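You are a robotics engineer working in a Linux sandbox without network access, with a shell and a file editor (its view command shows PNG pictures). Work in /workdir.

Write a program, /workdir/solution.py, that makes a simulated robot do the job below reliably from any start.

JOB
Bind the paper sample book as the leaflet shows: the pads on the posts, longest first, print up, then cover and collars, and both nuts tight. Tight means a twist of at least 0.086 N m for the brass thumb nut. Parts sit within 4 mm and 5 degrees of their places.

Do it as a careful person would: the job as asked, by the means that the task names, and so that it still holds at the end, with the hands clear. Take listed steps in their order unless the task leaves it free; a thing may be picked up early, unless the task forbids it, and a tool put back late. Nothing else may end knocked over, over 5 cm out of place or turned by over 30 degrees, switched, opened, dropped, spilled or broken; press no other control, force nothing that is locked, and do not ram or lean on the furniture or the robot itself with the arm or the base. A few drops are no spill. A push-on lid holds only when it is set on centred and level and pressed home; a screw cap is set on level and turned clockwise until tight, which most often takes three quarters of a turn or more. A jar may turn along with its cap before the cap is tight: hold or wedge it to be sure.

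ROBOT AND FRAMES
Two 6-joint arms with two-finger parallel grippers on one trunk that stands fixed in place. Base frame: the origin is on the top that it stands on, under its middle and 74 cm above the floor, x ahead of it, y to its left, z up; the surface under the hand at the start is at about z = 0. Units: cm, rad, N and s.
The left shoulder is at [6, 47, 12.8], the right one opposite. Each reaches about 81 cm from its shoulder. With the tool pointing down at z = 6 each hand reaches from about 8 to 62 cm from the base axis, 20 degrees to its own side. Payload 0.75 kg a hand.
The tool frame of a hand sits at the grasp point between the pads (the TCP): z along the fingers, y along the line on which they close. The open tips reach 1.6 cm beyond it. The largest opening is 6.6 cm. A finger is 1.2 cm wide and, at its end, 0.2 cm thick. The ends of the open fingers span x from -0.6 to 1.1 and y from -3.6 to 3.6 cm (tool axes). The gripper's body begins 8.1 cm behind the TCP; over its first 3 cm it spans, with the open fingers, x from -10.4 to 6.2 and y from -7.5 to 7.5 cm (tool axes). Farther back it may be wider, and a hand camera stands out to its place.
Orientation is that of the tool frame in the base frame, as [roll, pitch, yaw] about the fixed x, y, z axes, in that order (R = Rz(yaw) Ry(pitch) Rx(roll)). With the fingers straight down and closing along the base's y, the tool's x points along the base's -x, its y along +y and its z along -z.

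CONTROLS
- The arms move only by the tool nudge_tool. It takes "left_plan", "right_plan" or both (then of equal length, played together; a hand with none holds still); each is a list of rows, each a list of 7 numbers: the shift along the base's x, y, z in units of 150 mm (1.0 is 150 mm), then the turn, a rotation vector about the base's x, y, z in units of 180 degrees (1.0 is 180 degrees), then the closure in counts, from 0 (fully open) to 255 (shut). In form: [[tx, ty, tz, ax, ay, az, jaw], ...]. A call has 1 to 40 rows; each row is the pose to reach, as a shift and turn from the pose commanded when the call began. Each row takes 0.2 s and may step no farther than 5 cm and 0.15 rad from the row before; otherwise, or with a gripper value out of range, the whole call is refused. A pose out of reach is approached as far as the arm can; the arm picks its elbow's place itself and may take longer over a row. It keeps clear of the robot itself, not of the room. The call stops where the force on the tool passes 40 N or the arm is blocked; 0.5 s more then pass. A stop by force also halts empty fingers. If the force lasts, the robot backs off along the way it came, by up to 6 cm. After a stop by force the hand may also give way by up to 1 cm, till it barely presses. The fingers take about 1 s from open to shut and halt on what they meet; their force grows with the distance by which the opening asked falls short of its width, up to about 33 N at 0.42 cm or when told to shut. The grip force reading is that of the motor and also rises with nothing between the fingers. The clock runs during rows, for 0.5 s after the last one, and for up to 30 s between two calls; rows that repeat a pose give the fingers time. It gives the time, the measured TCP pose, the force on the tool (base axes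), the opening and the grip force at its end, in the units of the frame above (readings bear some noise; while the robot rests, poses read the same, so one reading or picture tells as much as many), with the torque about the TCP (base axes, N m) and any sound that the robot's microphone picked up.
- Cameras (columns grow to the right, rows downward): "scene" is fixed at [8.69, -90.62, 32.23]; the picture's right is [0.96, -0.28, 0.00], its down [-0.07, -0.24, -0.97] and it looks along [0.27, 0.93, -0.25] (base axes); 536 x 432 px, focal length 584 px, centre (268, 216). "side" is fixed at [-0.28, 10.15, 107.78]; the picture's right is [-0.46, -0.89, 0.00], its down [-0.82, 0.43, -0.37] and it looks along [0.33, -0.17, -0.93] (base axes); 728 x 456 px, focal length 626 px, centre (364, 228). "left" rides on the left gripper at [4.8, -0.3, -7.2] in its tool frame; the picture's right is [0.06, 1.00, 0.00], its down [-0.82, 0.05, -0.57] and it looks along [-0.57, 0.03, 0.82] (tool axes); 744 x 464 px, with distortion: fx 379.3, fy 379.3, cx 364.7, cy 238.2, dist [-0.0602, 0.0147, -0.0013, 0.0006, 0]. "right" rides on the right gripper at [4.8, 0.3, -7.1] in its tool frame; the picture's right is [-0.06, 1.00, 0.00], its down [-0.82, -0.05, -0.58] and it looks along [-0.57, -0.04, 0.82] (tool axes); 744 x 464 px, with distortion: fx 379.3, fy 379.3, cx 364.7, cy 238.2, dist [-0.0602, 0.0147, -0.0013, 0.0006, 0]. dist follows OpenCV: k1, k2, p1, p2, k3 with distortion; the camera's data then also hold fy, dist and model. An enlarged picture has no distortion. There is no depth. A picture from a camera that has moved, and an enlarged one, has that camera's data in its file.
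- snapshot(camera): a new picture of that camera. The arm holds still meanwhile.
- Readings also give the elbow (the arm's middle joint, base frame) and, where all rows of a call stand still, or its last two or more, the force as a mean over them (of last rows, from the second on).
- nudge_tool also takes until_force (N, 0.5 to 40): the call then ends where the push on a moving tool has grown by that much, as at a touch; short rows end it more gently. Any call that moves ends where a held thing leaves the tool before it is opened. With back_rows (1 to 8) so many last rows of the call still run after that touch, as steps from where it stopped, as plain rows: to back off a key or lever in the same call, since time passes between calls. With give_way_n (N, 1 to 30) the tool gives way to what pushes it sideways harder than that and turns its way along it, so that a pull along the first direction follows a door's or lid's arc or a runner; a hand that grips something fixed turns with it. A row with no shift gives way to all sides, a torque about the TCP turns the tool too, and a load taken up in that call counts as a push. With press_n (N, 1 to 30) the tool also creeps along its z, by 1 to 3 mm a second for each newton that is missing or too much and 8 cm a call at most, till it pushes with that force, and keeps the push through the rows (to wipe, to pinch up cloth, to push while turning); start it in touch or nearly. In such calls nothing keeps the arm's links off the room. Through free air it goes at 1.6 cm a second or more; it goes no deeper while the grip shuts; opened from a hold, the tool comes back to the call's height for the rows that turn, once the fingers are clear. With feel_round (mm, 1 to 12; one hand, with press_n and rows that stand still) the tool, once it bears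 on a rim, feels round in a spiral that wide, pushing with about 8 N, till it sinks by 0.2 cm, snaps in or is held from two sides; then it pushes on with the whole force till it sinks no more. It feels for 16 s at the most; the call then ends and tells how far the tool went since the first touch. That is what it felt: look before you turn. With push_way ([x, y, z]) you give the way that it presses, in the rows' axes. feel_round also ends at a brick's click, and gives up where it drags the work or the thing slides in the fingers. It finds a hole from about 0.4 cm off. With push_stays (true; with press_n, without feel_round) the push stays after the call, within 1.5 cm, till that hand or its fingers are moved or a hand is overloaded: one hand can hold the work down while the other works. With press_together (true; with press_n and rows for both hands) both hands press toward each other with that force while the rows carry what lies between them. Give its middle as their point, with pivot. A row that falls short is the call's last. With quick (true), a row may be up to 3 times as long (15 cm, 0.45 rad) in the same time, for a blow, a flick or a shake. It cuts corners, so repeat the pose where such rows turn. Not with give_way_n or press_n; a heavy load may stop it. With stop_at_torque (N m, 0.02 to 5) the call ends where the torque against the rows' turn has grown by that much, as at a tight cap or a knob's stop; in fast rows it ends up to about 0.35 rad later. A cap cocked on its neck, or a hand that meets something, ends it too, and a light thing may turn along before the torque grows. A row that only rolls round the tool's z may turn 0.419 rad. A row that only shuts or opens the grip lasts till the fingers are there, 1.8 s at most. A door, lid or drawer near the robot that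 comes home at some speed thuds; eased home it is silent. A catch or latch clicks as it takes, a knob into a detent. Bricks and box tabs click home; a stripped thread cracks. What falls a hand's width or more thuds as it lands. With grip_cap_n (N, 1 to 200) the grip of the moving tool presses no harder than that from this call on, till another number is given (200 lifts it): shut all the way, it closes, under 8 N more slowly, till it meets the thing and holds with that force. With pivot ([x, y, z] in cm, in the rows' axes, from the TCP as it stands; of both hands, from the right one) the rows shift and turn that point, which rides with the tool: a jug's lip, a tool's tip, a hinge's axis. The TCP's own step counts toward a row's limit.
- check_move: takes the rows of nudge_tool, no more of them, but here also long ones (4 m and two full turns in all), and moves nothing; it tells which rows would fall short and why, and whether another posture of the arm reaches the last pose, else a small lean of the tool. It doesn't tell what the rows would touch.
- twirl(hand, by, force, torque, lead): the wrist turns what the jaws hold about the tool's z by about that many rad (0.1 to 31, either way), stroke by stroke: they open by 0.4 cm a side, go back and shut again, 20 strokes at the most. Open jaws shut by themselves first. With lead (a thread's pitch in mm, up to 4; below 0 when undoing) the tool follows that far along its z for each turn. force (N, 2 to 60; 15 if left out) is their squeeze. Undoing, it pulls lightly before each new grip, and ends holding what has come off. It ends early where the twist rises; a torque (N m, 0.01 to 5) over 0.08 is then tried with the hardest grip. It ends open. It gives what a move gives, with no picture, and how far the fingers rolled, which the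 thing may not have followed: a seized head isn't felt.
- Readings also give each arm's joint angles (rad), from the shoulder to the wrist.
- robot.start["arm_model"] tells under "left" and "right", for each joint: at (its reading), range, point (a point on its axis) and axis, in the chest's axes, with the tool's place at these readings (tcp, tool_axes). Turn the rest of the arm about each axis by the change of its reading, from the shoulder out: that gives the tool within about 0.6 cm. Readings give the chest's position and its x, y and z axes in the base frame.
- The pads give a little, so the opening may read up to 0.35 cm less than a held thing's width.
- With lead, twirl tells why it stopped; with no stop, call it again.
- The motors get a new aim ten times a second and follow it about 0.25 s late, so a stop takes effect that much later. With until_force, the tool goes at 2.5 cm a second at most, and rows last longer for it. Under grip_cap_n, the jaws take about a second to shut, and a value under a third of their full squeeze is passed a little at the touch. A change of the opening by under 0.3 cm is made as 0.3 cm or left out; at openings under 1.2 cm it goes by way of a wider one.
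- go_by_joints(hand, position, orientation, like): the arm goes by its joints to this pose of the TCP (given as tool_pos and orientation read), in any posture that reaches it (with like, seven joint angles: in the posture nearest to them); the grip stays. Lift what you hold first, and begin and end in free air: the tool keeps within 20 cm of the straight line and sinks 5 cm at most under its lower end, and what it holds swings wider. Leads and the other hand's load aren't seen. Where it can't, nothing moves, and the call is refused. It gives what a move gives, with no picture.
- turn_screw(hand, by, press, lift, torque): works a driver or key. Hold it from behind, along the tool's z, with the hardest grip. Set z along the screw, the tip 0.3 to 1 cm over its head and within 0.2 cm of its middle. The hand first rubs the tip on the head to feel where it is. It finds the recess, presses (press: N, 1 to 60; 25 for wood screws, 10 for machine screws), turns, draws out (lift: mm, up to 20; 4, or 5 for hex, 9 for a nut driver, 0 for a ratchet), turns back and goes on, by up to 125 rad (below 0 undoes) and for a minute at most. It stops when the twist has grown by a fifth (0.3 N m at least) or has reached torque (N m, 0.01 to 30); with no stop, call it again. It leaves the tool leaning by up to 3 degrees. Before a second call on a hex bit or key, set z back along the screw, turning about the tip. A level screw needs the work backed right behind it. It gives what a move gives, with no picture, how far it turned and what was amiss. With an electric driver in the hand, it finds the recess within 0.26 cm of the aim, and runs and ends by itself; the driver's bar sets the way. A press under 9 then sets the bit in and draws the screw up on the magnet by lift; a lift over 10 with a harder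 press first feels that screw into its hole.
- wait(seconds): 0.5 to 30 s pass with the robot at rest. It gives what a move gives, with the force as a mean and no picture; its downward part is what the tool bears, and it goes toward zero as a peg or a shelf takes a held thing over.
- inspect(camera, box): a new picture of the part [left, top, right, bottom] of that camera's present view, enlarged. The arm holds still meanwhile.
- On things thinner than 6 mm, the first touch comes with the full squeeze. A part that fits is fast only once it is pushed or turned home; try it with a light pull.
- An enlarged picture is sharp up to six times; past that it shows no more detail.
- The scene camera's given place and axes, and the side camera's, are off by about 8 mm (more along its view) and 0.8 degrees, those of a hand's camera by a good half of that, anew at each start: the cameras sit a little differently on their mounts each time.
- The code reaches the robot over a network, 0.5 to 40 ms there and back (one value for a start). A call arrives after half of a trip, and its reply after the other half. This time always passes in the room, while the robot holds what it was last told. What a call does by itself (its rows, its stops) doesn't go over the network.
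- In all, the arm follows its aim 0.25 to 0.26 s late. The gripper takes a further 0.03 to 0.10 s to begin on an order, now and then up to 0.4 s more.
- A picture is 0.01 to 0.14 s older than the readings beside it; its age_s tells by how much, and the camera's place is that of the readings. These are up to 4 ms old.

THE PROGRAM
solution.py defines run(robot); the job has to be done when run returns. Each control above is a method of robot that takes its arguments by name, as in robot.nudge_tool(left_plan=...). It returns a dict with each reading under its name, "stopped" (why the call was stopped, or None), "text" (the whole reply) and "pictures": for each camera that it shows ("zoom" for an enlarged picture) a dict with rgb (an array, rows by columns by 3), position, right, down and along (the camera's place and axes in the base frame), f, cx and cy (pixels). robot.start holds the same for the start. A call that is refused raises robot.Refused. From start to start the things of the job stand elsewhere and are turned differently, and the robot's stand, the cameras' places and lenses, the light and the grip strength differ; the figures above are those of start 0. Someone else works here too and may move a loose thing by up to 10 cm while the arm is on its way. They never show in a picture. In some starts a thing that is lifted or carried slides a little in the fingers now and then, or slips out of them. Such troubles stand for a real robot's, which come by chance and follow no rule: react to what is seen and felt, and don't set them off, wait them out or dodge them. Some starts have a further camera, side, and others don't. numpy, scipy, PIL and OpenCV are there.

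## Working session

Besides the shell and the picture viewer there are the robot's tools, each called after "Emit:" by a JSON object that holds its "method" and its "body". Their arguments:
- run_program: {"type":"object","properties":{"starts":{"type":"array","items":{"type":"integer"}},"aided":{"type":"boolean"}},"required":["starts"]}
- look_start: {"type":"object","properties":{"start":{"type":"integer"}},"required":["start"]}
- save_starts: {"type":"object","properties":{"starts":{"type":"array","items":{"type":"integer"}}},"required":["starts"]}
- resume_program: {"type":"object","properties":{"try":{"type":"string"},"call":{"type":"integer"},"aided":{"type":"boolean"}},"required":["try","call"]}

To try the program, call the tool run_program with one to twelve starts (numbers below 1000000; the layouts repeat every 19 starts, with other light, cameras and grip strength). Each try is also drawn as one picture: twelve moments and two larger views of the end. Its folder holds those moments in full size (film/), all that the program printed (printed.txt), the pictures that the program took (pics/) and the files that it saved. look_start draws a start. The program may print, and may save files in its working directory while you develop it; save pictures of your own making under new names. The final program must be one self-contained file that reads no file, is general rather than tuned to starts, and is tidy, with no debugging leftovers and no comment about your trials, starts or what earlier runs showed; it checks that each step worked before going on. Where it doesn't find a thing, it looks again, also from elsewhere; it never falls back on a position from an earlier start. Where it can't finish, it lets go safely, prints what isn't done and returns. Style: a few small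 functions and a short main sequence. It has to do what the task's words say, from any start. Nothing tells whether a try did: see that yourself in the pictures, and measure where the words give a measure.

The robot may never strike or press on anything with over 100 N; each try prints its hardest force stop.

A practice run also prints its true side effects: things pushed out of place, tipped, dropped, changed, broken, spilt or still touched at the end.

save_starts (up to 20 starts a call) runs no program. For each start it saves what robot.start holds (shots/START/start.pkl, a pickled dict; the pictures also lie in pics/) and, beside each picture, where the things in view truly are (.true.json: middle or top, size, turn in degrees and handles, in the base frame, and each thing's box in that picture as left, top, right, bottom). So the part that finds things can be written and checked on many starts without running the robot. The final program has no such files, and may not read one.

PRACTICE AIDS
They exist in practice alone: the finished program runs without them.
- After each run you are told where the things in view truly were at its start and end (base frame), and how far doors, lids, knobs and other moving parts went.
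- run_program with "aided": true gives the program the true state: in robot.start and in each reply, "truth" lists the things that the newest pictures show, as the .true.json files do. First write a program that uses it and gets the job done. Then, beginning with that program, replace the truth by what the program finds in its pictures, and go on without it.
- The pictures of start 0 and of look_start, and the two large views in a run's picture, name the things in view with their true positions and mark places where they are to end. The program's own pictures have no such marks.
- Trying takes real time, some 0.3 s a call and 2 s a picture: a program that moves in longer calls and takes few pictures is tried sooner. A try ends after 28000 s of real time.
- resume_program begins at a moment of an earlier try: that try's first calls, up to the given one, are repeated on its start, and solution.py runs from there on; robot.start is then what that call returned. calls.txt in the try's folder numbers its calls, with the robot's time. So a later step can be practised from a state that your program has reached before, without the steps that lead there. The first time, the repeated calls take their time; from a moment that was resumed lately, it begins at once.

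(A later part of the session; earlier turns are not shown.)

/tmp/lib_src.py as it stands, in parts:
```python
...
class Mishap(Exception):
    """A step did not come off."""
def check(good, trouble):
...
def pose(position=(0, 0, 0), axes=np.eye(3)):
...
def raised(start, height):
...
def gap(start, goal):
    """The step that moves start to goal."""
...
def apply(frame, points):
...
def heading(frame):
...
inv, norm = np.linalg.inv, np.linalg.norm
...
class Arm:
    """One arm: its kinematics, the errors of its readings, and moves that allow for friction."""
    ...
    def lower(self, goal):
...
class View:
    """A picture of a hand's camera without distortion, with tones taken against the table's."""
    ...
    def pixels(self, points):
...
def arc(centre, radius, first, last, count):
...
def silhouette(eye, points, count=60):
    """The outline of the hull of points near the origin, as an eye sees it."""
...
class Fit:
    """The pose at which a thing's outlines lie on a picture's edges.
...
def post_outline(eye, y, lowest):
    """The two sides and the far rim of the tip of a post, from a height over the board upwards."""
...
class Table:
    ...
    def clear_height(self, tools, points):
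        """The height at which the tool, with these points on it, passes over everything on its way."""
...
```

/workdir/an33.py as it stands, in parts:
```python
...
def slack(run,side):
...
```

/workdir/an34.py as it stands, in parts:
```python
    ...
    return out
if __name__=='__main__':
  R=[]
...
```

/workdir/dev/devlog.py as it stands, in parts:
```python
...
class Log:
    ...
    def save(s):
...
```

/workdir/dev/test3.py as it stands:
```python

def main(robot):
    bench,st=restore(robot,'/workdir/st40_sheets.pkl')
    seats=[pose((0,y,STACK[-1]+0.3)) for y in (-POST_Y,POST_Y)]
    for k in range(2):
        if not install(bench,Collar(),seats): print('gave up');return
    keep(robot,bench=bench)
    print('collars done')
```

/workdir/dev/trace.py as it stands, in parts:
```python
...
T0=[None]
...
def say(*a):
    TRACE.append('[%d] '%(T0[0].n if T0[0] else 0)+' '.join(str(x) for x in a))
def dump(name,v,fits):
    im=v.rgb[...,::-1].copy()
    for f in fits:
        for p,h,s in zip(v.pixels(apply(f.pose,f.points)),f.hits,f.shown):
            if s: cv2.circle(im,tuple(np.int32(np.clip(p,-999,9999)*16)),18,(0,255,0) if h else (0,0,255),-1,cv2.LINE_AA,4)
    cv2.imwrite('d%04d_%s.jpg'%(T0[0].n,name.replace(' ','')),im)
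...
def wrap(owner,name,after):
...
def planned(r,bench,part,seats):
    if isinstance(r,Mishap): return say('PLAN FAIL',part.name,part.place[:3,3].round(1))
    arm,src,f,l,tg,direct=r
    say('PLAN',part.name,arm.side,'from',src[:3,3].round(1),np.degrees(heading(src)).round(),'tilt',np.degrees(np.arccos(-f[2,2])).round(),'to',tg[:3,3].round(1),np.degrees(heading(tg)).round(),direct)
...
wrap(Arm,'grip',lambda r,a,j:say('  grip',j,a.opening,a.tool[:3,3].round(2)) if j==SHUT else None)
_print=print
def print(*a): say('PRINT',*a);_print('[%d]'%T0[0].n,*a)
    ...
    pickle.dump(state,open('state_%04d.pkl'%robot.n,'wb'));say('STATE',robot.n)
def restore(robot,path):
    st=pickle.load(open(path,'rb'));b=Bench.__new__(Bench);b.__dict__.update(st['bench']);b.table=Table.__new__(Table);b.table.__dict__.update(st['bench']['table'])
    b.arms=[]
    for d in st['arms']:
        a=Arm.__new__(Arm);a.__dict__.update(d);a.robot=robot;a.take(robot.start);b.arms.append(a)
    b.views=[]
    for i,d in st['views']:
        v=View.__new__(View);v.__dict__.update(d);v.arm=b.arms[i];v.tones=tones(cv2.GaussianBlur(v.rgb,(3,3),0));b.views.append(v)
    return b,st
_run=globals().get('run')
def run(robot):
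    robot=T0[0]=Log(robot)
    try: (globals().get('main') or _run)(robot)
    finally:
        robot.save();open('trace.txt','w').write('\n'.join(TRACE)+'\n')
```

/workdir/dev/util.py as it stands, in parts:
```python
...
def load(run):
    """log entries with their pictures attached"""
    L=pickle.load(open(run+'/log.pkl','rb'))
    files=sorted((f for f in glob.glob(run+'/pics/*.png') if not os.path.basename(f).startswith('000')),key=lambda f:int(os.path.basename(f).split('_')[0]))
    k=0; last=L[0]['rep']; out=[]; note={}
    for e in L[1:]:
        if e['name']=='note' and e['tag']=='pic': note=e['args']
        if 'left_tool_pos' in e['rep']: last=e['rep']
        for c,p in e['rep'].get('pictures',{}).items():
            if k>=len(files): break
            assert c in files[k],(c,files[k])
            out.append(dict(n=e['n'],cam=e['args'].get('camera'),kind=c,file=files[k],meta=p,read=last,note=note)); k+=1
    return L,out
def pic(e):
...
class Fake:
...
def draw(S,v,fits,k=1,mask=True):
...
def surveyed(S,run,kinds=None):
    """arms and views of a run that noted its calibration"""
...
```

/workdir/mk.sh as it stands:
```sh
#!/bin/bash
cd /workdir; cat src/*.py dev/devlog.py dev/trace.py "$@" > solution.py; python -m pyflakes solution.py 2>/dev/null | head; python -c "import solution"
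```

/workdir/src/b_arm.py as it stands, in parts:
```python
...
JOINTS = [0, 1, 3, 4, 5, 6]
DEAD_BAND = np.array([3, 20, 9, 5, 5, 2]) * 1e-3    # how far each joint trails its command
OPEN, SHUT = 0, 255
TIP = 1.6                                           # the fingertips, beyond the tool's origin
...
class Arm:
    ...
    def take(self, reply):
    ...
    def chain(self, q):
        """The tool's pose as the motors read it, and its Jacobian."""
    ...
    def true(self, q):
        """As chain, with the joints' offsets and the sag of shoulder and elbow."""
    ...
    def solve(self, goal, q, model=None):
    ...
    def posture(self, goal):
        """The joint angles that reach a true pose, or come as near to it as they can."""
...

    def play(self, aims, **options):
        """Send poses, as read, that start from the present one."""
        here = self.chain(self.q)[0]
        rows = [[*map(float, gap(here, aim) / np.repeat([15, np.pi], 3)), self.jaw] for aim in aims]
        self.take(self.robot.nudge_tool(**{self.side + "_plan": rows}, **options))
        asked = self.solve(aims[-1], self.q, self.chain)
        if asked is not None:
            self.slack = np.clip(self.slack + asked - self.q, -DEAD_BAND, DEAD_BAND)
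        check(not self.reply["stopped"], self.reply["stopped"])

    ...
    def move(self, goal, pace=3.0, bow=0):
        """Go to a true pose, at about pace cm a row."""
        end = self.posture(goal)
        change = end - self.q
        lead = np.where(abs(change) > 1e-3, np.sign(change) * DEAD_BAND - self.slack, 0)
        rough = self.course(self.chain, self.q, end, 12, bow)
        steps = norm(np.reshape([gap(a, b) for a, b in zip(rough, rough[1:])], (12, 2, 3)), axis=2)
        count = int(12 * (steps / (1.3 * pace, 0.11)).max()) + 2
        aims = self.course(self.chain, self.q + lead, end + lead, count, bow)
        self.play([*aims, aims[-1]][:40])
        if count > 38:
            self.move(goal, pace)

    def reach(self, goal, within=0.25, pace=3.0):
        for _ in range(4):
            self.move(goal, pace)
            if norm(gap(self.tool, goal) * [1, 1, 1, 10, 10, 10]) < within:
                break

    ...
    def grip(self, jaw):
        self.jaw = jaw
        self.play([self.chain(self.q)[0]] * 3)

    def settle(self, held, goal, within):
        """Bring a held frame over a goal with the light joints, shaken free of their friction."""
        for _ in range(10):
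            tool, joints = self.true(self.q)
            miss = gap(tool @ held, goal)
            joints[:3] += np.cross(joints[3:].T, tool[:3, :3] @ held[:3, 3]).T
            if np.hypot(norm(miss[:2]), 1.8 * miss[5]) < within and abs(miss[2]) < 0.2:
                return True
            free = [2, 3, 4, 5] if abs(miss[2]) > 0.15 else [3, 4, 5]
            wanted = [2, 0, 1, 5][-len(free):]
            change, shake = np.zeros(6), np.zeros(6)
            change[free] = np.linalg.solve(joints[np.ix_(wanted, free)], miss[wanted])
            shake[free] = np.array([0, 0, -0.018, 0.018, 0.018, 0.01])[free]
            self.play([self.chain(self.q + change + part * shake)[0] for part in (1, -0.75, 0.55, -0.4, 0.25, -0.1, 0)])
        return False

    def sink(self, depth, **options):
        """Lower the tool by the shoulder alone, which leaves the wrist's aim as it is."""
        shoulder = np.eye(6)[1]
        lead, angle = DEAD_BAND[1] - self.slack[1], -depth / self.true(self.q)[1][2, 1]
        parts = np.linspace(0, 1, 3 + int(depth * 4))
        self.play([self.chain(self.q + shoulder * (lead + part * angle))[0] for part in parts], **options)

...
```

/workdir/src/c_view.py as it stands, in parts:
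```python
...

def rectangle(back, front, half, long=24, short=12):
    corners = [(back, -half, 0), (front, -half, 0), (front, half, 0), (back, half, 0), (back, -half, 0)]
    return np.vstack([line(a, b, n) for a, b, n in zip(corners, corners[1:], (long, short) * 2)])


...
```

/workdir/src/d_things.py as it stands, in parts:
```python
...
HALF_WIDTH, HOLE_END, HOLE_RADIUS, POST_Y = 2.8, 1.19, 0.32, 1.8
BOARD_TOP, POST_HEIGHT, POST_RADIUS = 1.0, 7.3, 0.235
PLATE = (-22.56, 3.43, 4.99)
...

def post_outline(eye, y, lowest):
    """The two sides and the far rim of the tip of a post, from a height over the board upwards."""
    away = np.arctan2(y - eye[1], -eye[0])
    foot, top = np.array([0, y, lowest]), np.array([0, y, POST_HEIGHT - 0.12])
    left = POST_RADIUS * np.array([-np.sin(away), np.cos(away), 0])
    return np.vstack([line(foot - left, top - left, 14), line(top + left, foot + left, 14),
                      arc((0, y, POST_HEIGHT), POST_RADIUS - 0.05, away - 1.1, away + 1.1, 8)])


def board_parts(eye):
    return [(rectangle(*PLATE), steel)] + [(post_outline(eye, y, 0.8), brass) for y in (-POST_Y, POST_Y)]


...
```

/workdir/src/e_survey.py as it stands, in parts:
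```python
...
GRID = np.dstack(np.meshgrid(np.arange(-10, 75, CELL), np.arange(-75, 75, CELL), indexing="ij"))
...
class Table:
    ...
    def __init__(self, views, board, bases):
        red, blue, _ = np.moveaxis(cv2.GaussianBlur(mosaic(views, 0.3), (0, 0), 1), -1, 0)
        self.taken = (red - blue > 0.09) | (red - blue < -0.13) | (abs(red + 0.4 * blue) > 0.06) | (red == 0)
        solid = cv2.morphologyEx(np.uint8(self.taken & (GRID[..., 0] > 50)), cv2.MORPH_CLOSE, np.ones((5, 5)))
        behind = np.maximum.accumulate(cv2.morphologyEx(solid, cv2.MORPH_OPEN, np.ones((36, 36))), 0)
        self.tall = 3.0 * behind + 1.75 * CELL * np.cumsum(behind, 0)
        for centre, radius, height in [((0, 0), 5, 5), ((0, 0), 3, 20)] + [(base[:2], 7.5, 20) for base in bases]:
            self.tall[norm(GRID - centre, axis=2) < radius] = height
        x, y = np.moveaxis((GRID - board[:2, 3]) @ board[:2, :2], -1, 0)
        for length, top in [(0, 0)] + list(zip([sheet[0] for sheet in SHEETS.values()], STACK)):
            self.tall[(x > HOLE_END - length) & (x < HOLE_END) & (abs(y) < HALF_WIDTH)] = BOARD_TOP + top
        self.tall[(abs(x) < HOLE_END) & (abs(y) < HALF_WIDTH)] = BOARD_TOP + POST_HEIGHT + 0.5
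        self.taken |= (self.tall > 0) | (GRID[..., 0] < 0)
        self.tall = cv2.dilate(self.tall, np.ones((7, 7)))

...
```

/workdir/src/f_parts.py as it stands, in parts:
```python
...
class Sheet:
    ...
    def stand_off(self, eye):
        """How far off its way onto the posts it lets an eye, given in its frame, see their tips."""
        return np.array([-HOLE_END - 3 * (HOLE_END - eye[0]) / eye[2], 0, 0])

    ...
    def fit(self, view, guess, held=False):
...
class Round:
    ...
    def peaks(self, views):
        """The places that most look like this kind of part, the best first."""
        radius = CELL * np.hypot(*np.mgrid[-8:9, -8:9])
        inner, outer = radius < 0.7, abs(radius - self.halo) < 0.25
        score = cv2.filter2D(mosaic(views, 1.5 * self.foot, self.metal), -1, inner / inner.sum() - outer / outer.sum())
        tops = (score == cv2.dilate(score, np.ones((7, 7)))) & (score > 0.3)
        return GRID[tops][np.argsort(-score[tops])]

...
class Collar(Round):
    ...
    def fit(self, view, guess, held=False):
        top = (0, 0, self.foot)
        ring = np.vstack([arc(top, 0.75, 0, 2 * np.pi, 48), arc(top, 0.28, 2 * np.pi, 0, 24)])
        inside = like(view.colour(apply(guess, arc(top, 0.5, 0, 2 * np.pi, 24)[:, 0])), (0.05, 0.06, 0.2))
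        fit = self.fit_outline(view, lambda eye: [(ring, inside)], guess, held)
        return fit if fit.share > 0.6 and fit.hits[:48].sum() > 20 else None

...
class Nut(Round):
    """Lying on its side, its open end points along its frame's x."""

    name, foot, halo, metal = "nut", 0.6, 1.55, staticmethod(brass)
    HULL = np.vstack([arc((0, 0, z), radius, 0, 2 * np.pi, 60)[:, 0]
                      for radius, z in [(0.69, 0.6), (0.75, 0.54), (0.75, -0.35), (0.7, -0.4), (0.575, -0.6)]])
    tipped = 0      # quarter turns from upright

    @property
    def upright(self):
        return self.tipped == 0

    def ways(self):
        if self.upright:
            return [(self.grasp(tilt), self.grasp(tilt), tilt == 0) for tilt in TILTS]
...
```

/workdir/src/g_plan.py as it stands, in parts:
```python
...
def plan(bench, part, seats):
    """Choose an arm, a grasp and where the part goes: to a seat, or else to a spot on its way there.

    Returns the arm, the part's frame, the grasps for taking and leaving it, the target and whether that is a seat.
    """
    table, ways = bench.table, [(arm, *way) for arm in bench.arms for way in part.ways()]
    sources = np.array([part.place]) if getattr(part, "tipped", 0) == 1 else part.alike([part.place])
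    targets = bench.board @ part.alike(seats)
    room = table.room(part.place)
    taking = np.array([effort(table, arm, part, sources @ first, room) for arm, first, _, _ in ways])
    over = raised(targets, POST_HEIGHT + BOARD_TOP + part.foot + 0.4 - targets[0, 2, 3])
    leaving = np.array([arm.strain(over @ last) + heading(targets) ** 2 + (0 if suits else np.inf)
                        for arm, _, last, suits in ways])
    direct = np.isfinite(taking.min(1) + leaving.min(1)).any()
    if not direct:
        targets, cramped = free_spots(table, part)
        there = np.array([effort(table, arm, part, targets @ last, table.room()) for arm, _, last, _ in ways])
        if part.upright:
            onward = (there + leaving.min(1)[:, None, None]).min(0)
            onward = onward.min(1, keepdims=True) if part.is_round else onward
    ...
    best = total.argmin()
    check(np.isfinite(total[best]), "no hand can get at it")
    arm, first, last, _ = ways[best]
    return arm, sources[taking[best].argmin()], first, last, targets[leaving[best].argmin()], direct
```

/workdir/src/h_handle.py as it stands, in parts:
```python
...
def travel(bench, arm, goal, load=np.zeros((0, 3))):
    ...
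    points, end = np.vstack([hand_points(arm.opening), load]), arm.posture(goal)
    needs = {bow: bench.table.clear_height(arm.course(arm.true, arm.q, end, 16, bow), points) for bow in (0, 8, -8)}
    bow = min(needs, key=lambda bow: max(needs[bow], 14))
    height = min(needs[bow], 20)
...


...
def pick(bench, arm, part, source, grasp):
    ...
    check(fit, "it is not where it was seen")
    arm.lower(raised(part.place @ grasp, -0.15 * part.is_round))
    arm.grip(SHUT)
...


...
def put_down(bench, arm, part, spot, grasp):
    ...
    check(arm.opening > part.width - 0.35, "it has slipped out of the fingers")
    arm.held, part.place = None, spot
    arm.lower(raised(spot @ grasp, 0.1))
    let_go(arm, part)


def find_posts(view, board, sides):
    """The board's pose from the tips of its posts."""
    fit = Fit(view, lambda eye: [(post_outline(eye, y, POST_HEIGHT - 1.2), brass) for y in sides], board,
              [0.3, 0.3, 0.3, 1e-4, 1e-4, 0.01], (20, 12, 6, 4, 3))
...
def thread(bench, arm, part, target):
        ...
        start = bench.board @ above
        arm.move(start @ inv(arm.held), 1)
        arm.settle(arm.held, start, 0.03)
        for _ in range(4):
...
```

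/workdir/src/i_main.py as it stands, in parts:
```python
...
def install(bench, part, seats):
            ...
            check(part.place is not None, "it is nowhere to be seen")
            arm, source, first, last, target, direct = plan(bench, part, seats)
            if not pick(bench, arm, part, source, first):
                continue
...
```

View /workdir/v.png

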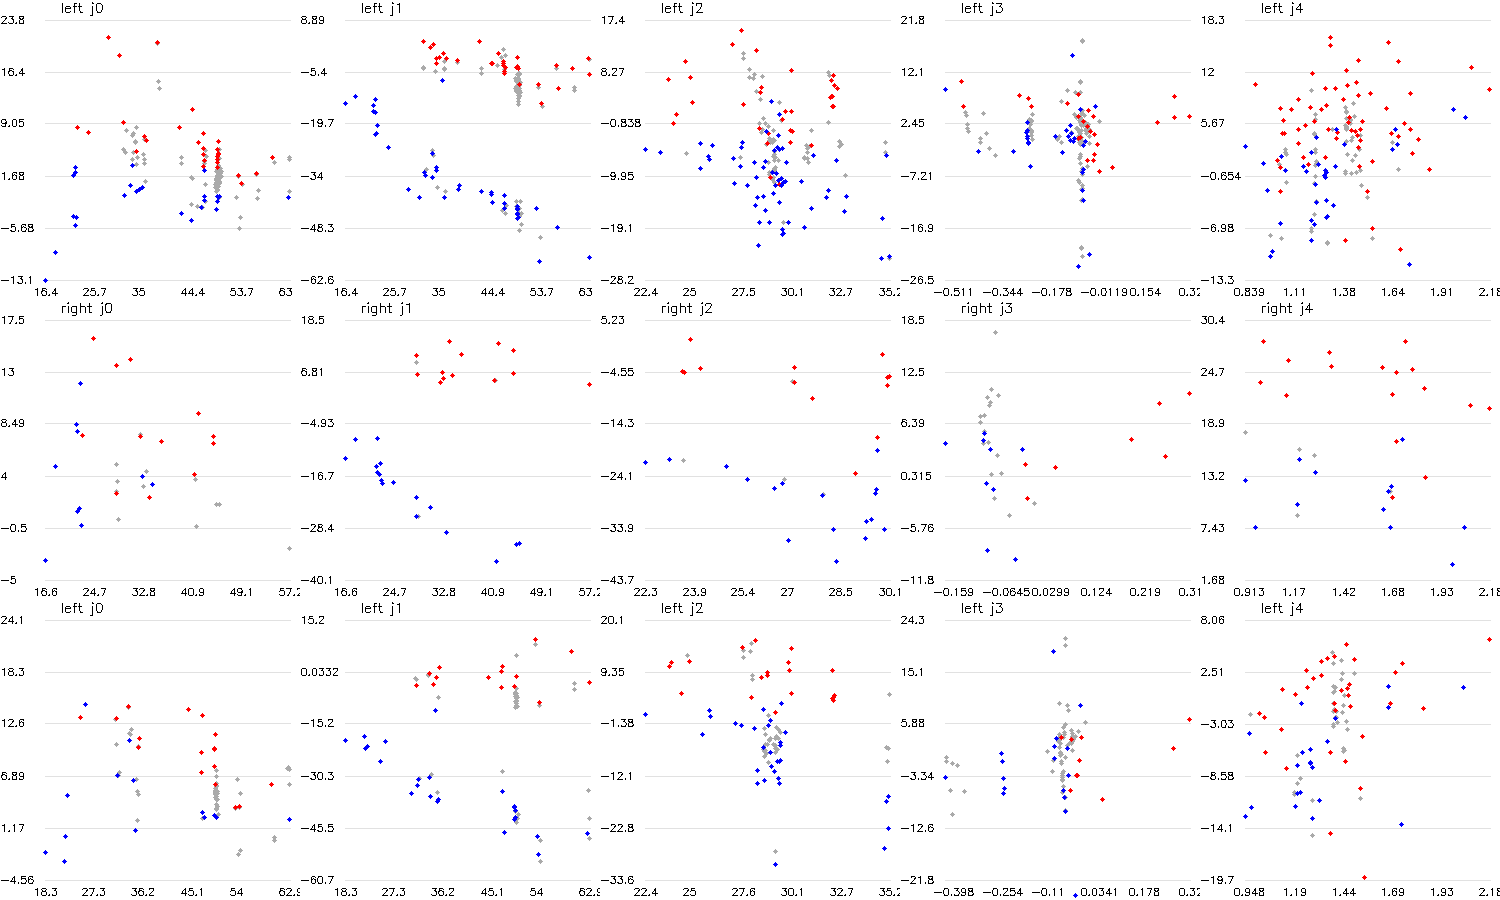

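```bash
cd /workdir && cp -r src src_v2 && python - <<'E'
from dev.sub import sub
s=open('src/b_arm.py').read()
a=s.index('    def play(self');b=s.index('    def reach(self')
s=s[:a]+'''    def trail(self, q, way):
        """How far joints that go a given way, from -1 to 1, trail their command. The load adds friction."""
        load = SHOULDER * (abs(self.chain(q)[1][2, 1]) / 50)
        return way * DEAD_BAND + (way - 1) * 0.017 * load

    def play(self, aims, **options):
        """Command a series of postures."""
        here = self.chain(self.q + self.slack)[0]
        rows = [[*map(float, gap(here, self.chain(aim)[0]) / np.repeat([15, np.pi], 3)), self.jaw] for aim in aims]
        self.take(self.robot.nudge_tool(**{self.side + "_plan": rows}, **options))
        self.slack = np.clip(aims[-1] - self.q, self.trail(self.q, -1), self.trail(self.q, 1))
        if self.reply["stopped"]:
            self.slack *= 0
            raise Mishap(self.reply["stopped"])

    def course(self, end, count, bow=0):
        """Postures from the present one to another, on a straight line or one that bows out along x."""
        first, last = self.chain(self.q)[0][:3, 3], self.chain(end)[0][:3, 3]
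        parts, postures = np.linspace(0, 1, count + 1), [self.q]
        for part in parts[1:] - 0.05 * np.sin(2 * np.pi * parts[1:]):
            between = self.q + part * (end - self.q)
            place = first + part * (last - first) + (bow * np.sin(np.pi * part), 0, 0)
            found = self.solve(pose(place, self.chain(between)[0][:3, :3]), between, self.chain)
            postures.append(between if found is None else found)
        return np.array(postures)

    def move(self, goal, pace=2.8, bow=0):
        """Go to a true pose, at about pace cm a row."""
        end = self.posture(goal)
        rough = [self.chain(q)[0] for q in self.course(end, 10, bow)]
        steps = norm(np.reshape([gap(a, b) for a, b in zip(rough, rough[1:])], (10, 2, 3)), axis=2)
        postures = self.course(end, int(10 * (steps / (1.25 * pace, 0.1)).max()) + 2, bow)
        low, high = self.trail(self.q, -1), self.trail(self.q, 1)
        way, aims = 2 * (self.slack - low) / (high - low) - 1, []
        for before, q in zip(postures, postures[1:]):
            way = np.clip(way + np.clip((q - before) / 5e-4, -1, 1), -1, 1)
            aims.append(q + self.trail(q, way))
        self.play([*aims, aims[-1]][:40])
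        if len(aims) > 39:
            self.move(goal, pace)

'''+s[b:]
open('src/b_arm.py','w').write(s)
sub('src/b_arm.py','''DEAD_BAND = np.array([3, 20, 9, 5, 5, 2]) * 1e-3    # how far each joint trails its command
''','''SHOULDER = np.eye(6)[1]
DEAD_BAND = np.array([3, 4, 9, 4, 4, 2]) * 1e-3     # how far each joint trails its command, unloaded
''')
sub('src/b_arm.py','def reach(self, goal, within=0.25, pace=3.0):','def reach(self, goal, within=0.25):')
sub('src/b_arm.py','''            self.move(goal, pace)
            if norm(gap''','''            self.move(goal)
            if norm(gap''')
sub('src/b_arm.py','''        self.jaw = jaw
        self.play([self.chain(self.q)[0]] * 3)''','''        """Set the jaws, with the joints' push taken off."""
        rest = self.q + self.trail(self.q, 0.3 * SHOULDER)
        self.jaw = jaw
        self.play([rest] * 6)''')
sub('src/b_arm.py','''self.play([self.chain(self.q + change + part * shake)[0] for part in (1, -0.75, 0.55, -0.4, 0.25, -0.1, 0)])''','''self.play([self.q + self.slack + change + part * shake for part in (1, -0.75, 0.55, -0.4, 0.25, -0.1, 0)])''')
sub('src/b_arm.py','''        shoulder = np.eye(6)[1]
        lead, angle = DEAD_BAND[1] - self.slack[1], -depth / self.true(self.q)[1][2, 1]
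        parts = np.linspace(0, 1, 3 + int(depth * 4))
        self.play([self.chain(self.q + shoulder * (lead + part * angle))[0] for part in parts], **options)''','''        start = self.q + np.where(SHOULDER, self.trail(self.q, 1), self.slack)
        angle = -depth / self.true(self.q)[1][2, 1]
        self.play([start + SHOULDER * part * angle for part in np.linspace(0, 1, 3 + int(depth * 4))], **options)''')
sub('src/h_handle.py','''    needs = {bow: bench.table.clear_height(arm.course(arm.true, arm.q, end, 16, bow), points) for bow in (0, 8, -8)}
''','''    needs = {bow: bench.table.clear_height(np.array([arm.true(q)[0] for q in arm.course(end, 16, bow)]), points)
             for bow in (0, 8, -8)}
''')
E
cat > an35.py <<'E'
from dev.util import *
S=lib()
def resumed(S,run,state):
    import types
    src=open('dev/trace.py').read();ns=S.__dict__;ns['pickle']=pickle
    exec(src[src.index('def restore'):src.index("_run=globals")],ns)
    L,P=load(run);b,st=S.restore(Fake(L),state);V={}
    for e in P:
        a=b.arms[e['cam']=='right'];a.take(e['read']);V[e['n']]=S.View(a,pic(e))
    return b,V
if __name__=='__main__':
  b,V=resumed(S,'runs/015_start40','st40_sheets.pkl');ims=[]
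  for n in (26,62,94,127):
    v=V[n]
    f=S.Fit(v, lambda eye: [(S.post_outline(eye, y, S.POST_HEIGHT - 1.2), S.brass) for y in (-1.8,1.8)], b.board,[0.3, 0.3, 0.3, 1e-4, 1e-4, 0.01], (20, 12, 6))
    print(n,f.pose[:3,3],f.share);print(f.miss.round(1).reshape(2,-1))
    im=draw(S,v,[f],4,False)
    for y in(-1.8,1.8):
        c=np.int32(v.pixels(S.apply(f.pose,(0,y,6.8)))*4);ims.append(cv2.copyMakeBorder(im,200,200,200,200,0)[c[1]:c[1]+400,c[0]+20:c[0]+380])
  cv2.imwrite('v.png',np.vstack([np.hstack(ims[:4]),np.hstack(ims[4:])]))
E
python an35.py
```

```text
Traceback (most recent call last):
  File "/workdir/an35.py", line 12, in <module>
    b,V=resumed(S,'runs/015_start40','st40_sheets.pkl');ims=[]
        ~~~~~~~^^^^^^^^^^^^^^^^^^^^^^^^^^^^^^^^^^^^^^^^
  File "/workdir/an35.py", line 7, in resumed
    L,P=load(run);b,st=S.restore(Fake(L),state);V={}
        ~~~~^^^^^
  File "/workdir/dev/util.py", line 15, in load
    assert c in files[k],(c,files[k])
           ^^^^^^^^^^^^^
AssertionError: ('zoom', 'runs/015_start40/pics/474_left.png')
```

View /workdir/v.png

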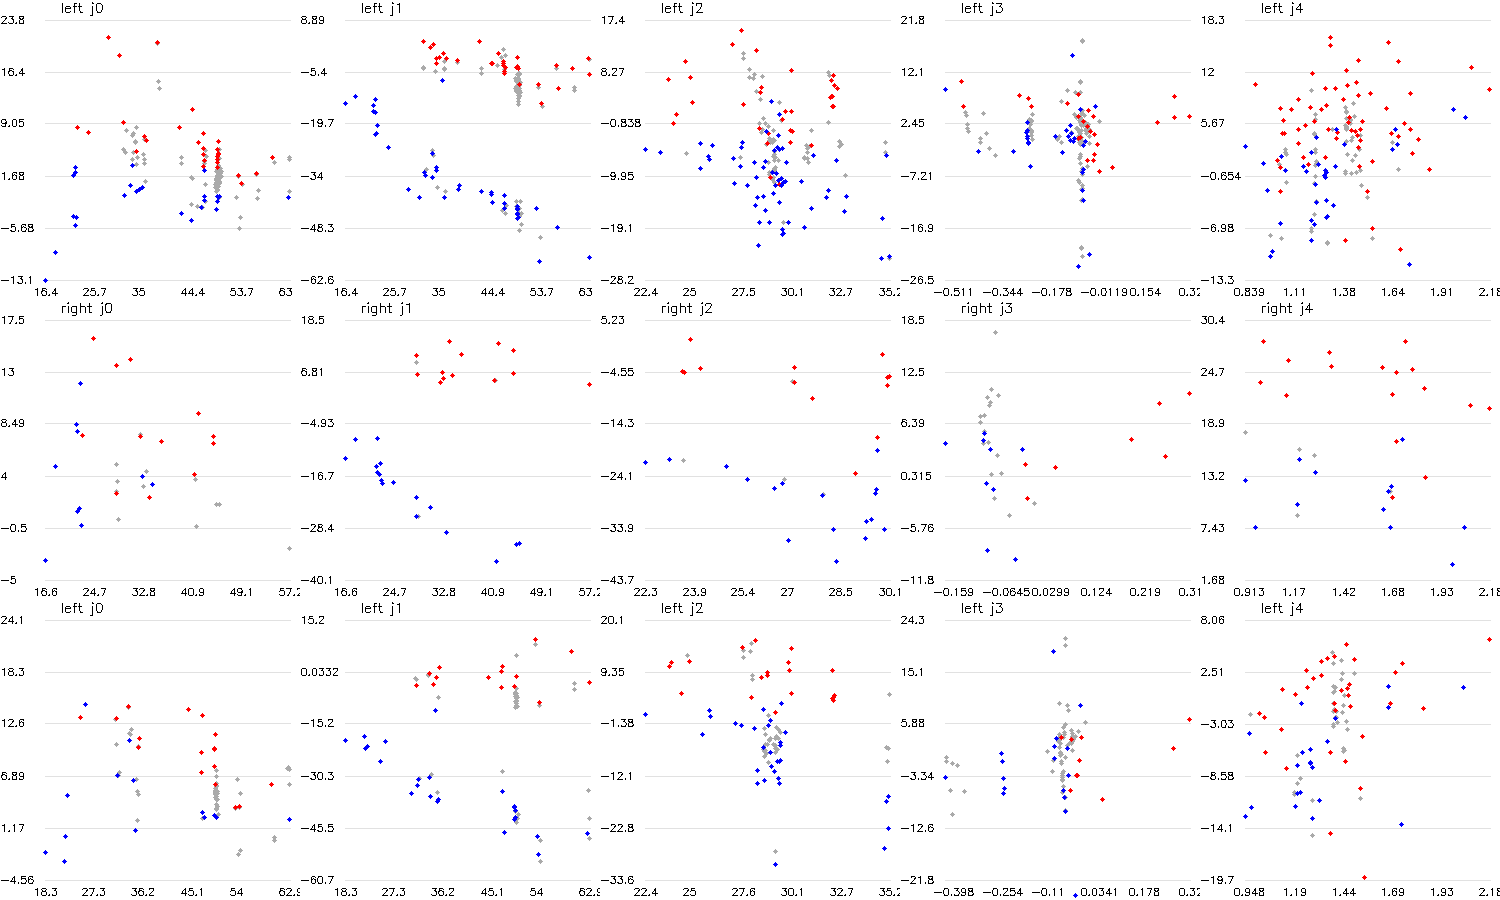

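```bash
cd /workdir && ls runs/015_start40/pics | head; python - <<'E'
from dev.sub import sub
sub('dev/util.py','''    k=0; last''','''    total=sum(len(e['rep'].get('pictures',{})) for e in L[1:]); files=files[max(len(files)-total,0):]
    k=0; last''')
sub('dev/trace.py','''def dump(name,v,fits):
''','''FITS=[]
def dump(name,v,fits):
    FITS.append(dict(n=T0[0].n,name=name,side=v.arm.side,errors=v.arm.errors.copy(),lens=v.arm.lens,table=v.arm.table,guess=[f.guess for f in fits],pose=[f.pose for f in fits]))
''')
sub('dev/trace.py','''robot.save();''','''robot.save();pickle.dump(FITS,open('fits.pkl','wb'));''')
open('dev/util.py','a').write('''def fits(S,run,want=''):
    """(entry, view) for each fit noted in a run"""
    L,P=load(run);F=Fake(L);P={e['n']:e for e in P};out=[];arms={}
    F.start=dict(F.start)
    if 'arm_model' not in F.start: F.start['arm_model']=pickle.load(open('/workdir/runs/014_start40/log.pkl','rb'))[0]['rep']['arm_model']
    for e in pickle.load(open(run+'/fits.pkl','rb')):
        if want not in e['name'] or e['n'] not in P: continue
        a=S.Arm(F,e['side']);a.errors,a.lens,a.table=e['errors'],e['lens'],e['table'];a.take(P[e['n']]['read'])
        out.append((e,S.View(a,pic(P[e['n']]))))
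    return out
''')
E
python an35.py
```

```text
474_left.json
474_left.png
478_zoom.json
478_zoom.png
482_zoom.json
482_zoom.png
487_zoom.json
487_zoom.png
489_zoom.json
489_zoom.png
26 [40.599  9.952  1.013] 0.6111111111111112
[[-0.6 -0.6 -0.7 -0.7 -0.6 -0.6 -0.7 -0.5 -0.7 -0.  -0.4 -0.5 -0.5 -0.6 -2.2 -2.2 -2.3 -2.3 -2.2 -2.2 -2.2 -2.2 -2.  -2.1 -2.  -2.2 -2.2 -2.  -0.3  0.3 -0.1  0.1 -0.2  0.   0.2  0.7]
 [-1.5 -1.4 -1.4 -1.6 -1.4 -1.6 -1.6 -1.6 -1.7 -1.7 -1.7 -1.7 -1.7 -1.7 -0.8 -0.6 -0.6 -0.9 -0.4 -1.  -0.4 -0.4 -0.8 -0.6 -0.8 -0.9 -0.8 -0.8 -0.9  0.   0.  -0.   0.1  0.5 -0.3 -0.9]]
62 [40.607  9.95   1.061] 0.5555555555555556
[[-1.1 -1.  -1.  -0.9 -0.9 -0.9 -0.6 -0.5 -0.6 -1.  -1.  -0.7 -0.8 -0.8 -1.6 -1.6 -1.7 -1.7 -1.6 -1.3 -1.5 -1.6 -1.5 -1.6 -1.6 -1.5 -1.5 -1.4 -0.5 -0.   0.6  0.5  0.5  0.2 -0.2 -1.4]
 [-1.7 -1.6 -1.4 -1.5 -1.6 -1.3 -1.5 -1.7 -1.7 -1.7 -1.7 -1.8 -1.8 -1.6 -0.7 -0.8 -0.8 -0.7 -0.9 -0.6 -0.6 -0.8 -0.5 -0.9 -1.  -0.9 -0.7 -0.9 -1.6 -0.8 -0.2  3.4  3.4  0.2 -0.3 -0.8]]
94 [40.603  9.946  1.038] 0.4722222222222222
[[-1.1 -1.3 -1.3 -1.2 -1.3  0.3 -0.5 -1.3 -1.3 -0.3 -1.2 -1.2 -1.2 -1.2 -1.6 -1.6 -1.6 -1.6 -1.6 -1.5 -1.7 -1.5 -1.5 -1.4 -1.5 -1.6 -1.6 -1.5 -0.9 -0.2  0.6  0.4  0.8  0.4 -0.2 -1.3]
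 [-1.7 -1.7 -1.7 -1.6 -1.8 -1.7 -1.8 -1.7 -1.6 -1.7 -1.9 -2.  -1.9 -1.9 -0.5 -0.7 -0.9 -0.8 -0.8 -0.7 -0.8 -0.8 -0.6 -0.5 -0.8 -0.9 -1.1 -1.  -1.8 -0.8 -0.2  0.3  0.3  0.4 -0.2 -0.8]]
127 [40.617  9.964  1.022] 0.5555555555555556
[[-1.5 -1.5 -1.7 -0.3 -1.3 -1.8 -1.4  0.4 -0.6 -1.4 -1.  -1.  -0.2 -1.5 -1.3 -1.3 -1.4 -1.4 -1.2 -1.4 -1.3 -1.2 -1.2 -1.1 -1.2 -1.2 -1.2 -1.1 -1.  -0.2  0.4  0.5  0.8  0.3 -0.1 -1.1]
 [-1.8 -1.7 -1.8 -2.  -1.7 -1.6 -2.  -1.9 -1.9 -1.9 -2.  -1.9 -2.1 -2.1 -0.6 -0.7 -0.9 -0.8 -0.8 -0.5 -0.8 -0.7 -0.8 -1.1 -0.8 -1.  -1.  -0.8 -1.9 -0.9 -0.3  0.3  0.6  0.4 -0.3 -0.8]]
```

View /workdir/v.png

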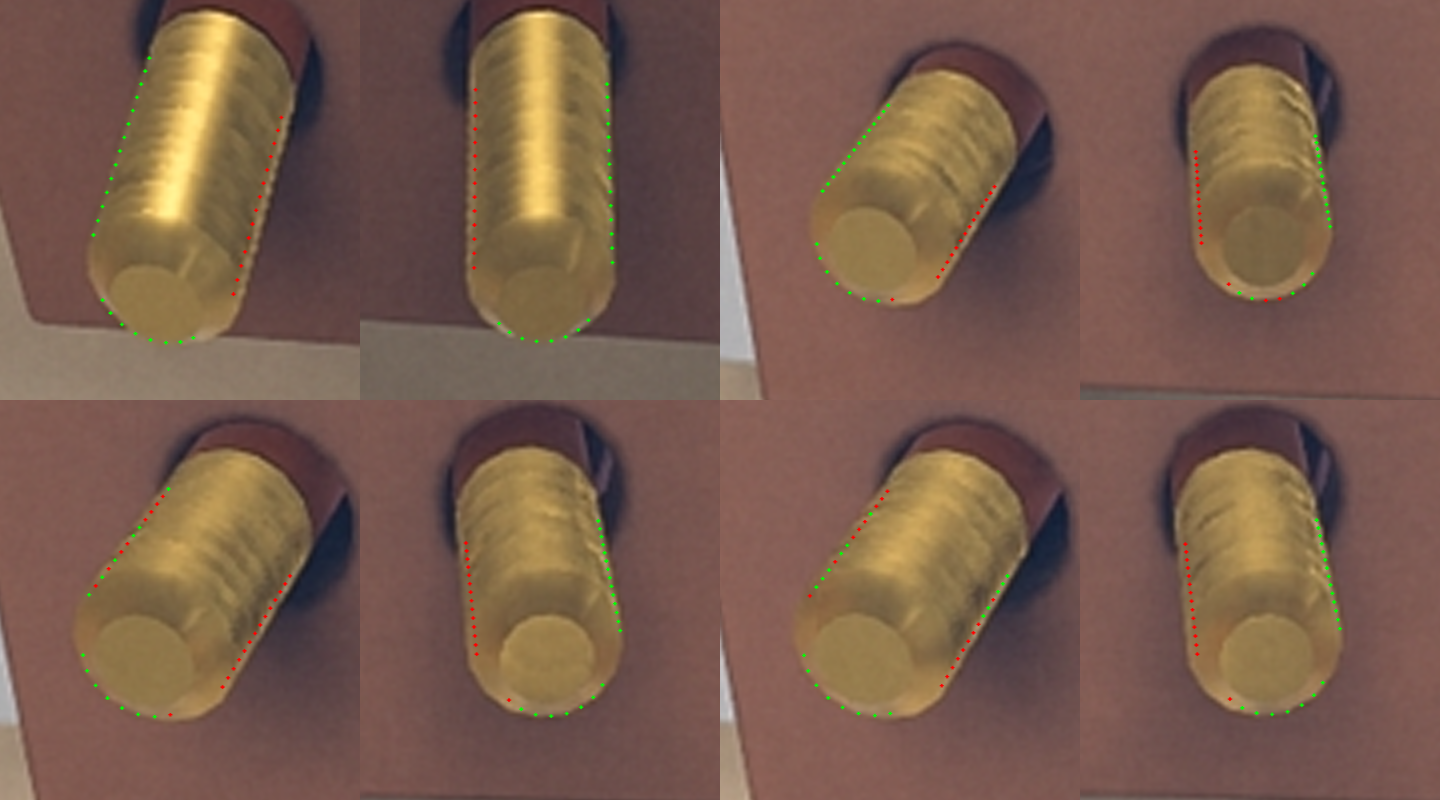

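```bash
cd /workdir && cat > an36.py <<'E'
from an35 import *
b,V=resumed(S,'runs/015_start40','st40_sheets.pkl');VV=[V[n] for n in (26,62,94,127)]
L,arms,W,pl=surveyed(S,'runs/014_start40')
import re
ns=[int(m) for m in re.findall(r'\[(\d+)\]   posts',open('runs/014_start40/trace.txt').read())]
VV+=[v for v in W if v.e['n'] in ns]
def outline(eye,y,R,r,h,low=1.2):
    pts=np.vstack([S.arc((0,0,z),rad,0,2*np.pi,40)[:,0] for rad,z in((r,0),(R,-h),(R,-low))]);top=np.array([0,y,S.POST_HEIGHT])
    o=S.silhouette(eye-top,pts,50);o=o[o[:,0,2]>-low+.01];o[:,0]+=top;return o
def tryit(R,r,h,show=False):
    out=[];ims=[]
    for v in VV:
        f=S.Fit(v, lambda eye: [(outline(eye,y,R,r,h), S.brass) for y in (-1.8,1.8)], b.board,[0.3, 0.3, 0.3, 1e-4, 1e-4, 0.01], (20, 12, 6,4,3))
        out.append((*f.pose[:3,3],np.degrees(S.heading(f.pose)),f.share,np.minimum(abs(f.miss[f.shown]),1.5).mean()))
        if show:
          im=draw(S,v,[f],3,False);c=np.int32(v.pixels(S.apply(f.pose,(0,1.8,6.9)))*3);ims.append(cv2.copyMakeBorder(im,200,200,200,200,0)[c[1]+50:c[1]+350,c[0]+95:c[0]+305])
    if show: cv2.imwrite('v.png',np.vstack([np.hstack(ims[:7]),np.hstack(ims[7:14])]))
    return np.array(out)
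for R in(0.245,0.25,0.255):
  for r in(0.14,0.16):
    for h in(0.12,0.16,0.2,0.25):
        o=tryit(R,r,h);print(R,r,h,o[:4,4:].mean(0),o[4:,4:].mean(0),o[:,:3].mean(0),o[:,:3].std(0))
print(tryit(0.25,0.15,0.2,True))
E
python an36.py
```

```text
0.245 0.14 0.12 [0.99  0.431] [0.923 0.406] [40.668  9.932  1.02 ] [0.035 0.017 0.02 ]
0.245 0.14 0.16 [0.993 0.42 ] [0.966 0.318] [40.667  9.932  1.033] [0.036 0.017 0.015]
0.245 0.14 0.2 [0.959 0.452] [0.956 0.341] [40.667  9.932  1.044] [0.035 0.017 0.021]
0.245 0.14 0.25 [0.91  0.529] [0.906 0.422] [40.666  9.932  1.056] [0.034 0.017 0.037]
0.245 0.16 0.12 [0.99  0.428] [0.935 0.381] [40.667  9.932  1.008] [0.035 0.017 0.017]
0.245 0.16 0.16 [0.983 0.437] [0.963 0.33 ] [40.667  9.932  1.019] [0.037 0.017 0.017]
0.245 0.16 0.2 [0.931 0.51 ] [0.939 0.357] [40.667  9.932  1.028] [0.036 0.017 0.026]
0.245 0.16 0.25 [0.847 0.636] [0.899 0.405] [40.666  9.932  1.04 ] [0.036 0.017 0.045]
0.25 0.14 0.12 [0.986 0.222] [0.871 0.515] [40.676  9.933  1.011] [0.038 0.017 0.022]
0.25 0.14 0.16 [0.986 0.204] [0.93  0.421] [40.674  9.932  1.024] [0.038 0.017 0.014]
0.25 0.14 0.2 [0.99  0.233] [0.934 0.422] [40.674  9.932  1.036] [0.039 0.017 0.018]
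0.25 0.14 0.25 [0.944 0.307] [0.881 0.497] [40.672  9.932  1.047] [0.036 0.017 0.033]
0.25 0.16 0.12 [0.979 0.223] [0.885 0.493] [40.675  9.933  0.999] [0.038 0.017 0.018]
0.25 0.16 0.16 [0.989 0.227] [0.929 0.432] [40.674  9.932  1.011] [0.04  0.017 0.015]
0.25 0.16 0.2 [0.958 0.278] [0.908 0.445] [40.675  9.933  1.019] [0.039 0.017 0.024]
0.25 0.16 0.25 [0.901 0.417] [0.878 0.486] [40.673  9.933  1.03 ] [0.038 0.017 0.04 ]
0.255 0.14 0.12 [0.975 0.202] [0.787 0.679] [40.696  9.935  0.994] [0.05  0.017 0.021]
0.255 0.14 0.16 [0.972 0.191] [0.867 0.584] [40.689  9.934  1.01 ] [0.047 0.016 0.014]
0.255 0.14 0.2 [0.982 0.216] [0.877 0.56 ] [40.686  9.933  1.025] [0.047 0.016 0.017]
0.255 0.14 0.25 [0.937 0.274] [0.836 0.619] [40.686  9.934  1.035] [0.043 0.016 0.032]
0.255 0.16 0.12 [0.968 0.201] [0.819 0.659] [40.694  9.935  0.983] [0.049 0.016 0.017]
0.255 0.16 0.16 [0.986 0.201] [0.867 0.578] [40.69   9.934  0.998] [0.049 0.016 0.015]
0.255 0.16 0.2 [0.958 0.246] [0.862 0.571] [40.689  9.934  1.007] [0.047 0.016 0.023]
0.255 0.16 0.25 [0.912 0.365] [0.84  0.605] [40.686  9.934  1.018] [0.044 0.016 0.035]
[[40.637  9.947  1.021  0.052  0.904  0.463]
 [40.624  9.942  1.058  0.044  0.986  0.169]
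 [40.618  9.938  1.063  0.039  1.     0.172]
 [40.629  9.953  1.05   0.066  0.985  0.195]
 [40.688  9.918  1.008 -0.041  0.987  0.33 ]
 [40.701  9.956  0.993  0.182  0.923  0.379]
 [40.767  9.943  1.008  0.119  0.924  0.458]
 [40.688  9.912  1.02  -0.028  0.923  0.436]
 [40.666  9.921  1.017  0.044  0.974  0.402]
 [40.69   9.94   1.055  0.219  1.     0.386]
 [40.706  9.908  1.021  0.146  0.833  0.46 ]
 [40.653  9.94   1.005  0.179  0.949  0.431]
 [40.701  9.902  1.036  0.08   0.889  0.478]
 [40.676  9.938  1.031  0.077  0.872  0.505]]
```

View /workdir/v.png

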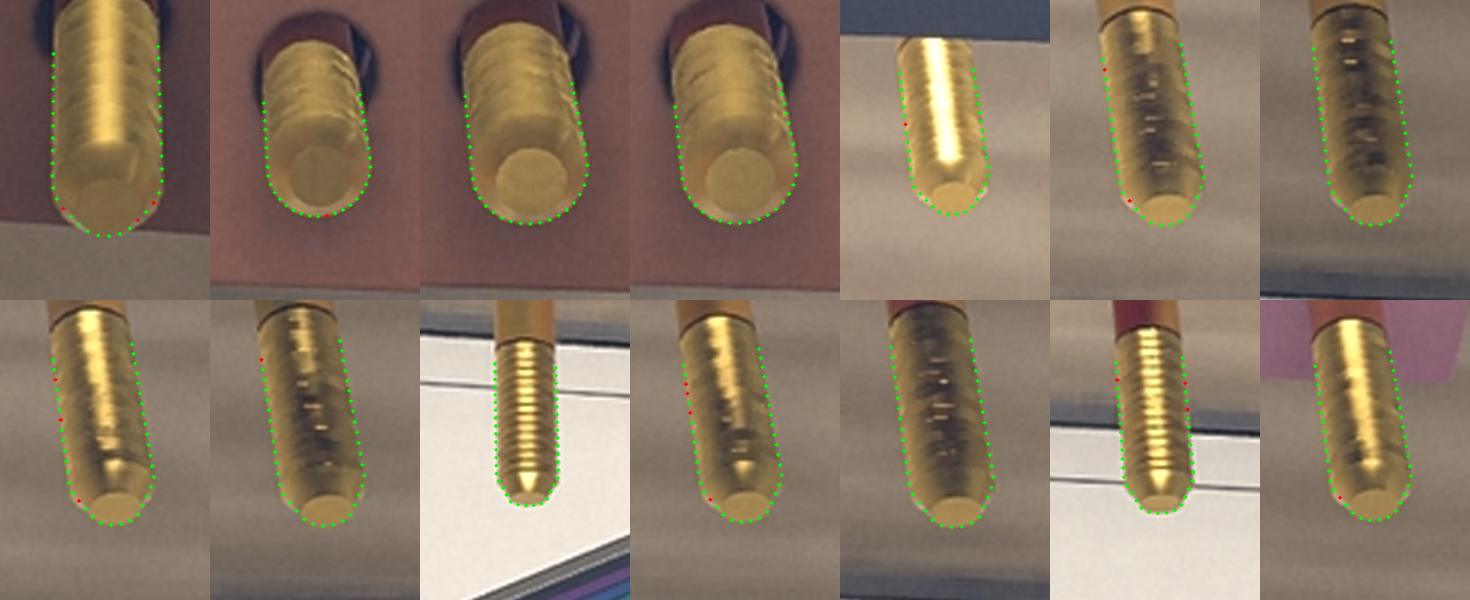

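```bash
cd /workdir && python - <<'E'
from dev.sub import sub
s=open('src/d_things.py').read()
a=s.index('def post_outline');b=s.index('def board_parts')
s=s[:a]+'''def post_outline(eye, y, length):
    """The sides and the tapered tip of so much of a post's upper end."""
    top = np.array([0, y, POST_HEIGHT])
    outline = silhouette(eye - top, turned([(0.15, 0), (0.247, -0.16), (0.247, -length)]), 44)
    return outline[outline[:, 0, 2] > 0.01 - length] + [top, (0, 0, 0)]


'''+s[b:]
open('src/d_things.py','w').write(s)
sub('src/d_things.py','post_outline(eye, y, 0.8)','post_outline(eye, y, 6.5)')
sub('src/d_things.py','BOARD_TOP, POST_HEIGHT, POST_RADIUS = 1.0, 7.3, 0.235','BOARD_TOP, POST_HEIGHT = 1.0, 7.3')
sub('src/c_view.py','''def rectangle(''','''def turned(profile):
    """Points on a body that is round about z, from its radii and heights."""
    return np.vstack([arc((0, 0, z), radius, 0, 2 * np.pi, 60)[:, 0] for radius, z in profile])


def rectangle(''')
sub('src/f_parts.py','''    HULL = np.vstack([arc((0, 0, z), radius, 0, 2 * np.pi, 60)[:, 0]
                      for radius, z in [(0.69, 0.6), (0.75, 0.54), (0.75, -0.35), (0.7, -0.4), (0.575, -0.6)]])
''','''    HULL = turned([(0.69, 0.6), (0.75, 0.54), (0.75, -0.35), (0.7, -0.4), (0.575, -0.6)])
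''')
sub('src/f_parts.py','fit.share > 0.6 and fit.hits[:48].sum() > 20','fit.share > 0.6 - 0.15 * held and fit.hits[:48].sum() > 20')
sub('src/f_parts.py','/ eye[2], 0, 0])','/ eye[2], 0, 0.8])')
sub('src/h_handle.py','post_outline(eye, y, POST_HEIGHT - 1.2)','post_outline(eye, y, 0.8)')
sub('src/h_handle.py','''        arm.move(start @ inv(arm.held), 1)
''','''        arm.move(raised(start, 1.2) @ inv(arm.held), 1)
        arm.move(start @ inv(arm.held), 0.7)
''')
sub('src/h_handle.py','arm.lower(raised(part.place @ grasp, -0.15 * part.is_round))','arm.lower(part.place @ grasp)')
sub('src/e_survey.py','''self.tall[norm(GRID - centre, axis=2) < radius] = height''','''self.tall[norm(GRID - centre, axis=2) < radius] = height''')
sub('src/f_parts.py','''& (score > 0.3)
''','''& (score > 0.3) & (abs(GRID[..., 1]) < 68)
''')
sub('src/i_main.py','''            arm, source, first, last, target, direct = plan(bench, part, seats)
''','''            arm, source, first, last, target, direct = plan(bench, part, seats)
''')
sub('src/g_plan.py','''    check(np.isfinite(total[best]), "no hand can get at it")
''','''    part.place = None
    check(np.isfinite(total[best]), "no hand can get at it")
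''')
sub('dev/trace.py',"say('PLAN FAIL',part.name,part.place[:3,3].round(1))","say('PLAN FAIL',part.name)")
sub('dev/trace.py',"_print=print","""MOVES=[]
wrap(Arm,'move',lambda r,a,goal,*x,**k:MOVES.append((T0[0].n,*gap(goal,a.tool),goal[2,3])))
_print=print""")
sub('dev/trace.py',"robot.save();","robot.save();np.save('moves.npy',MOVES);")
sub('dev/trace.py',"a.robot=robot;","a.robot=robot;a.slack=0*a.slack;")
E
./mk.sh dev/test3.py
```

```text
(no output)
```

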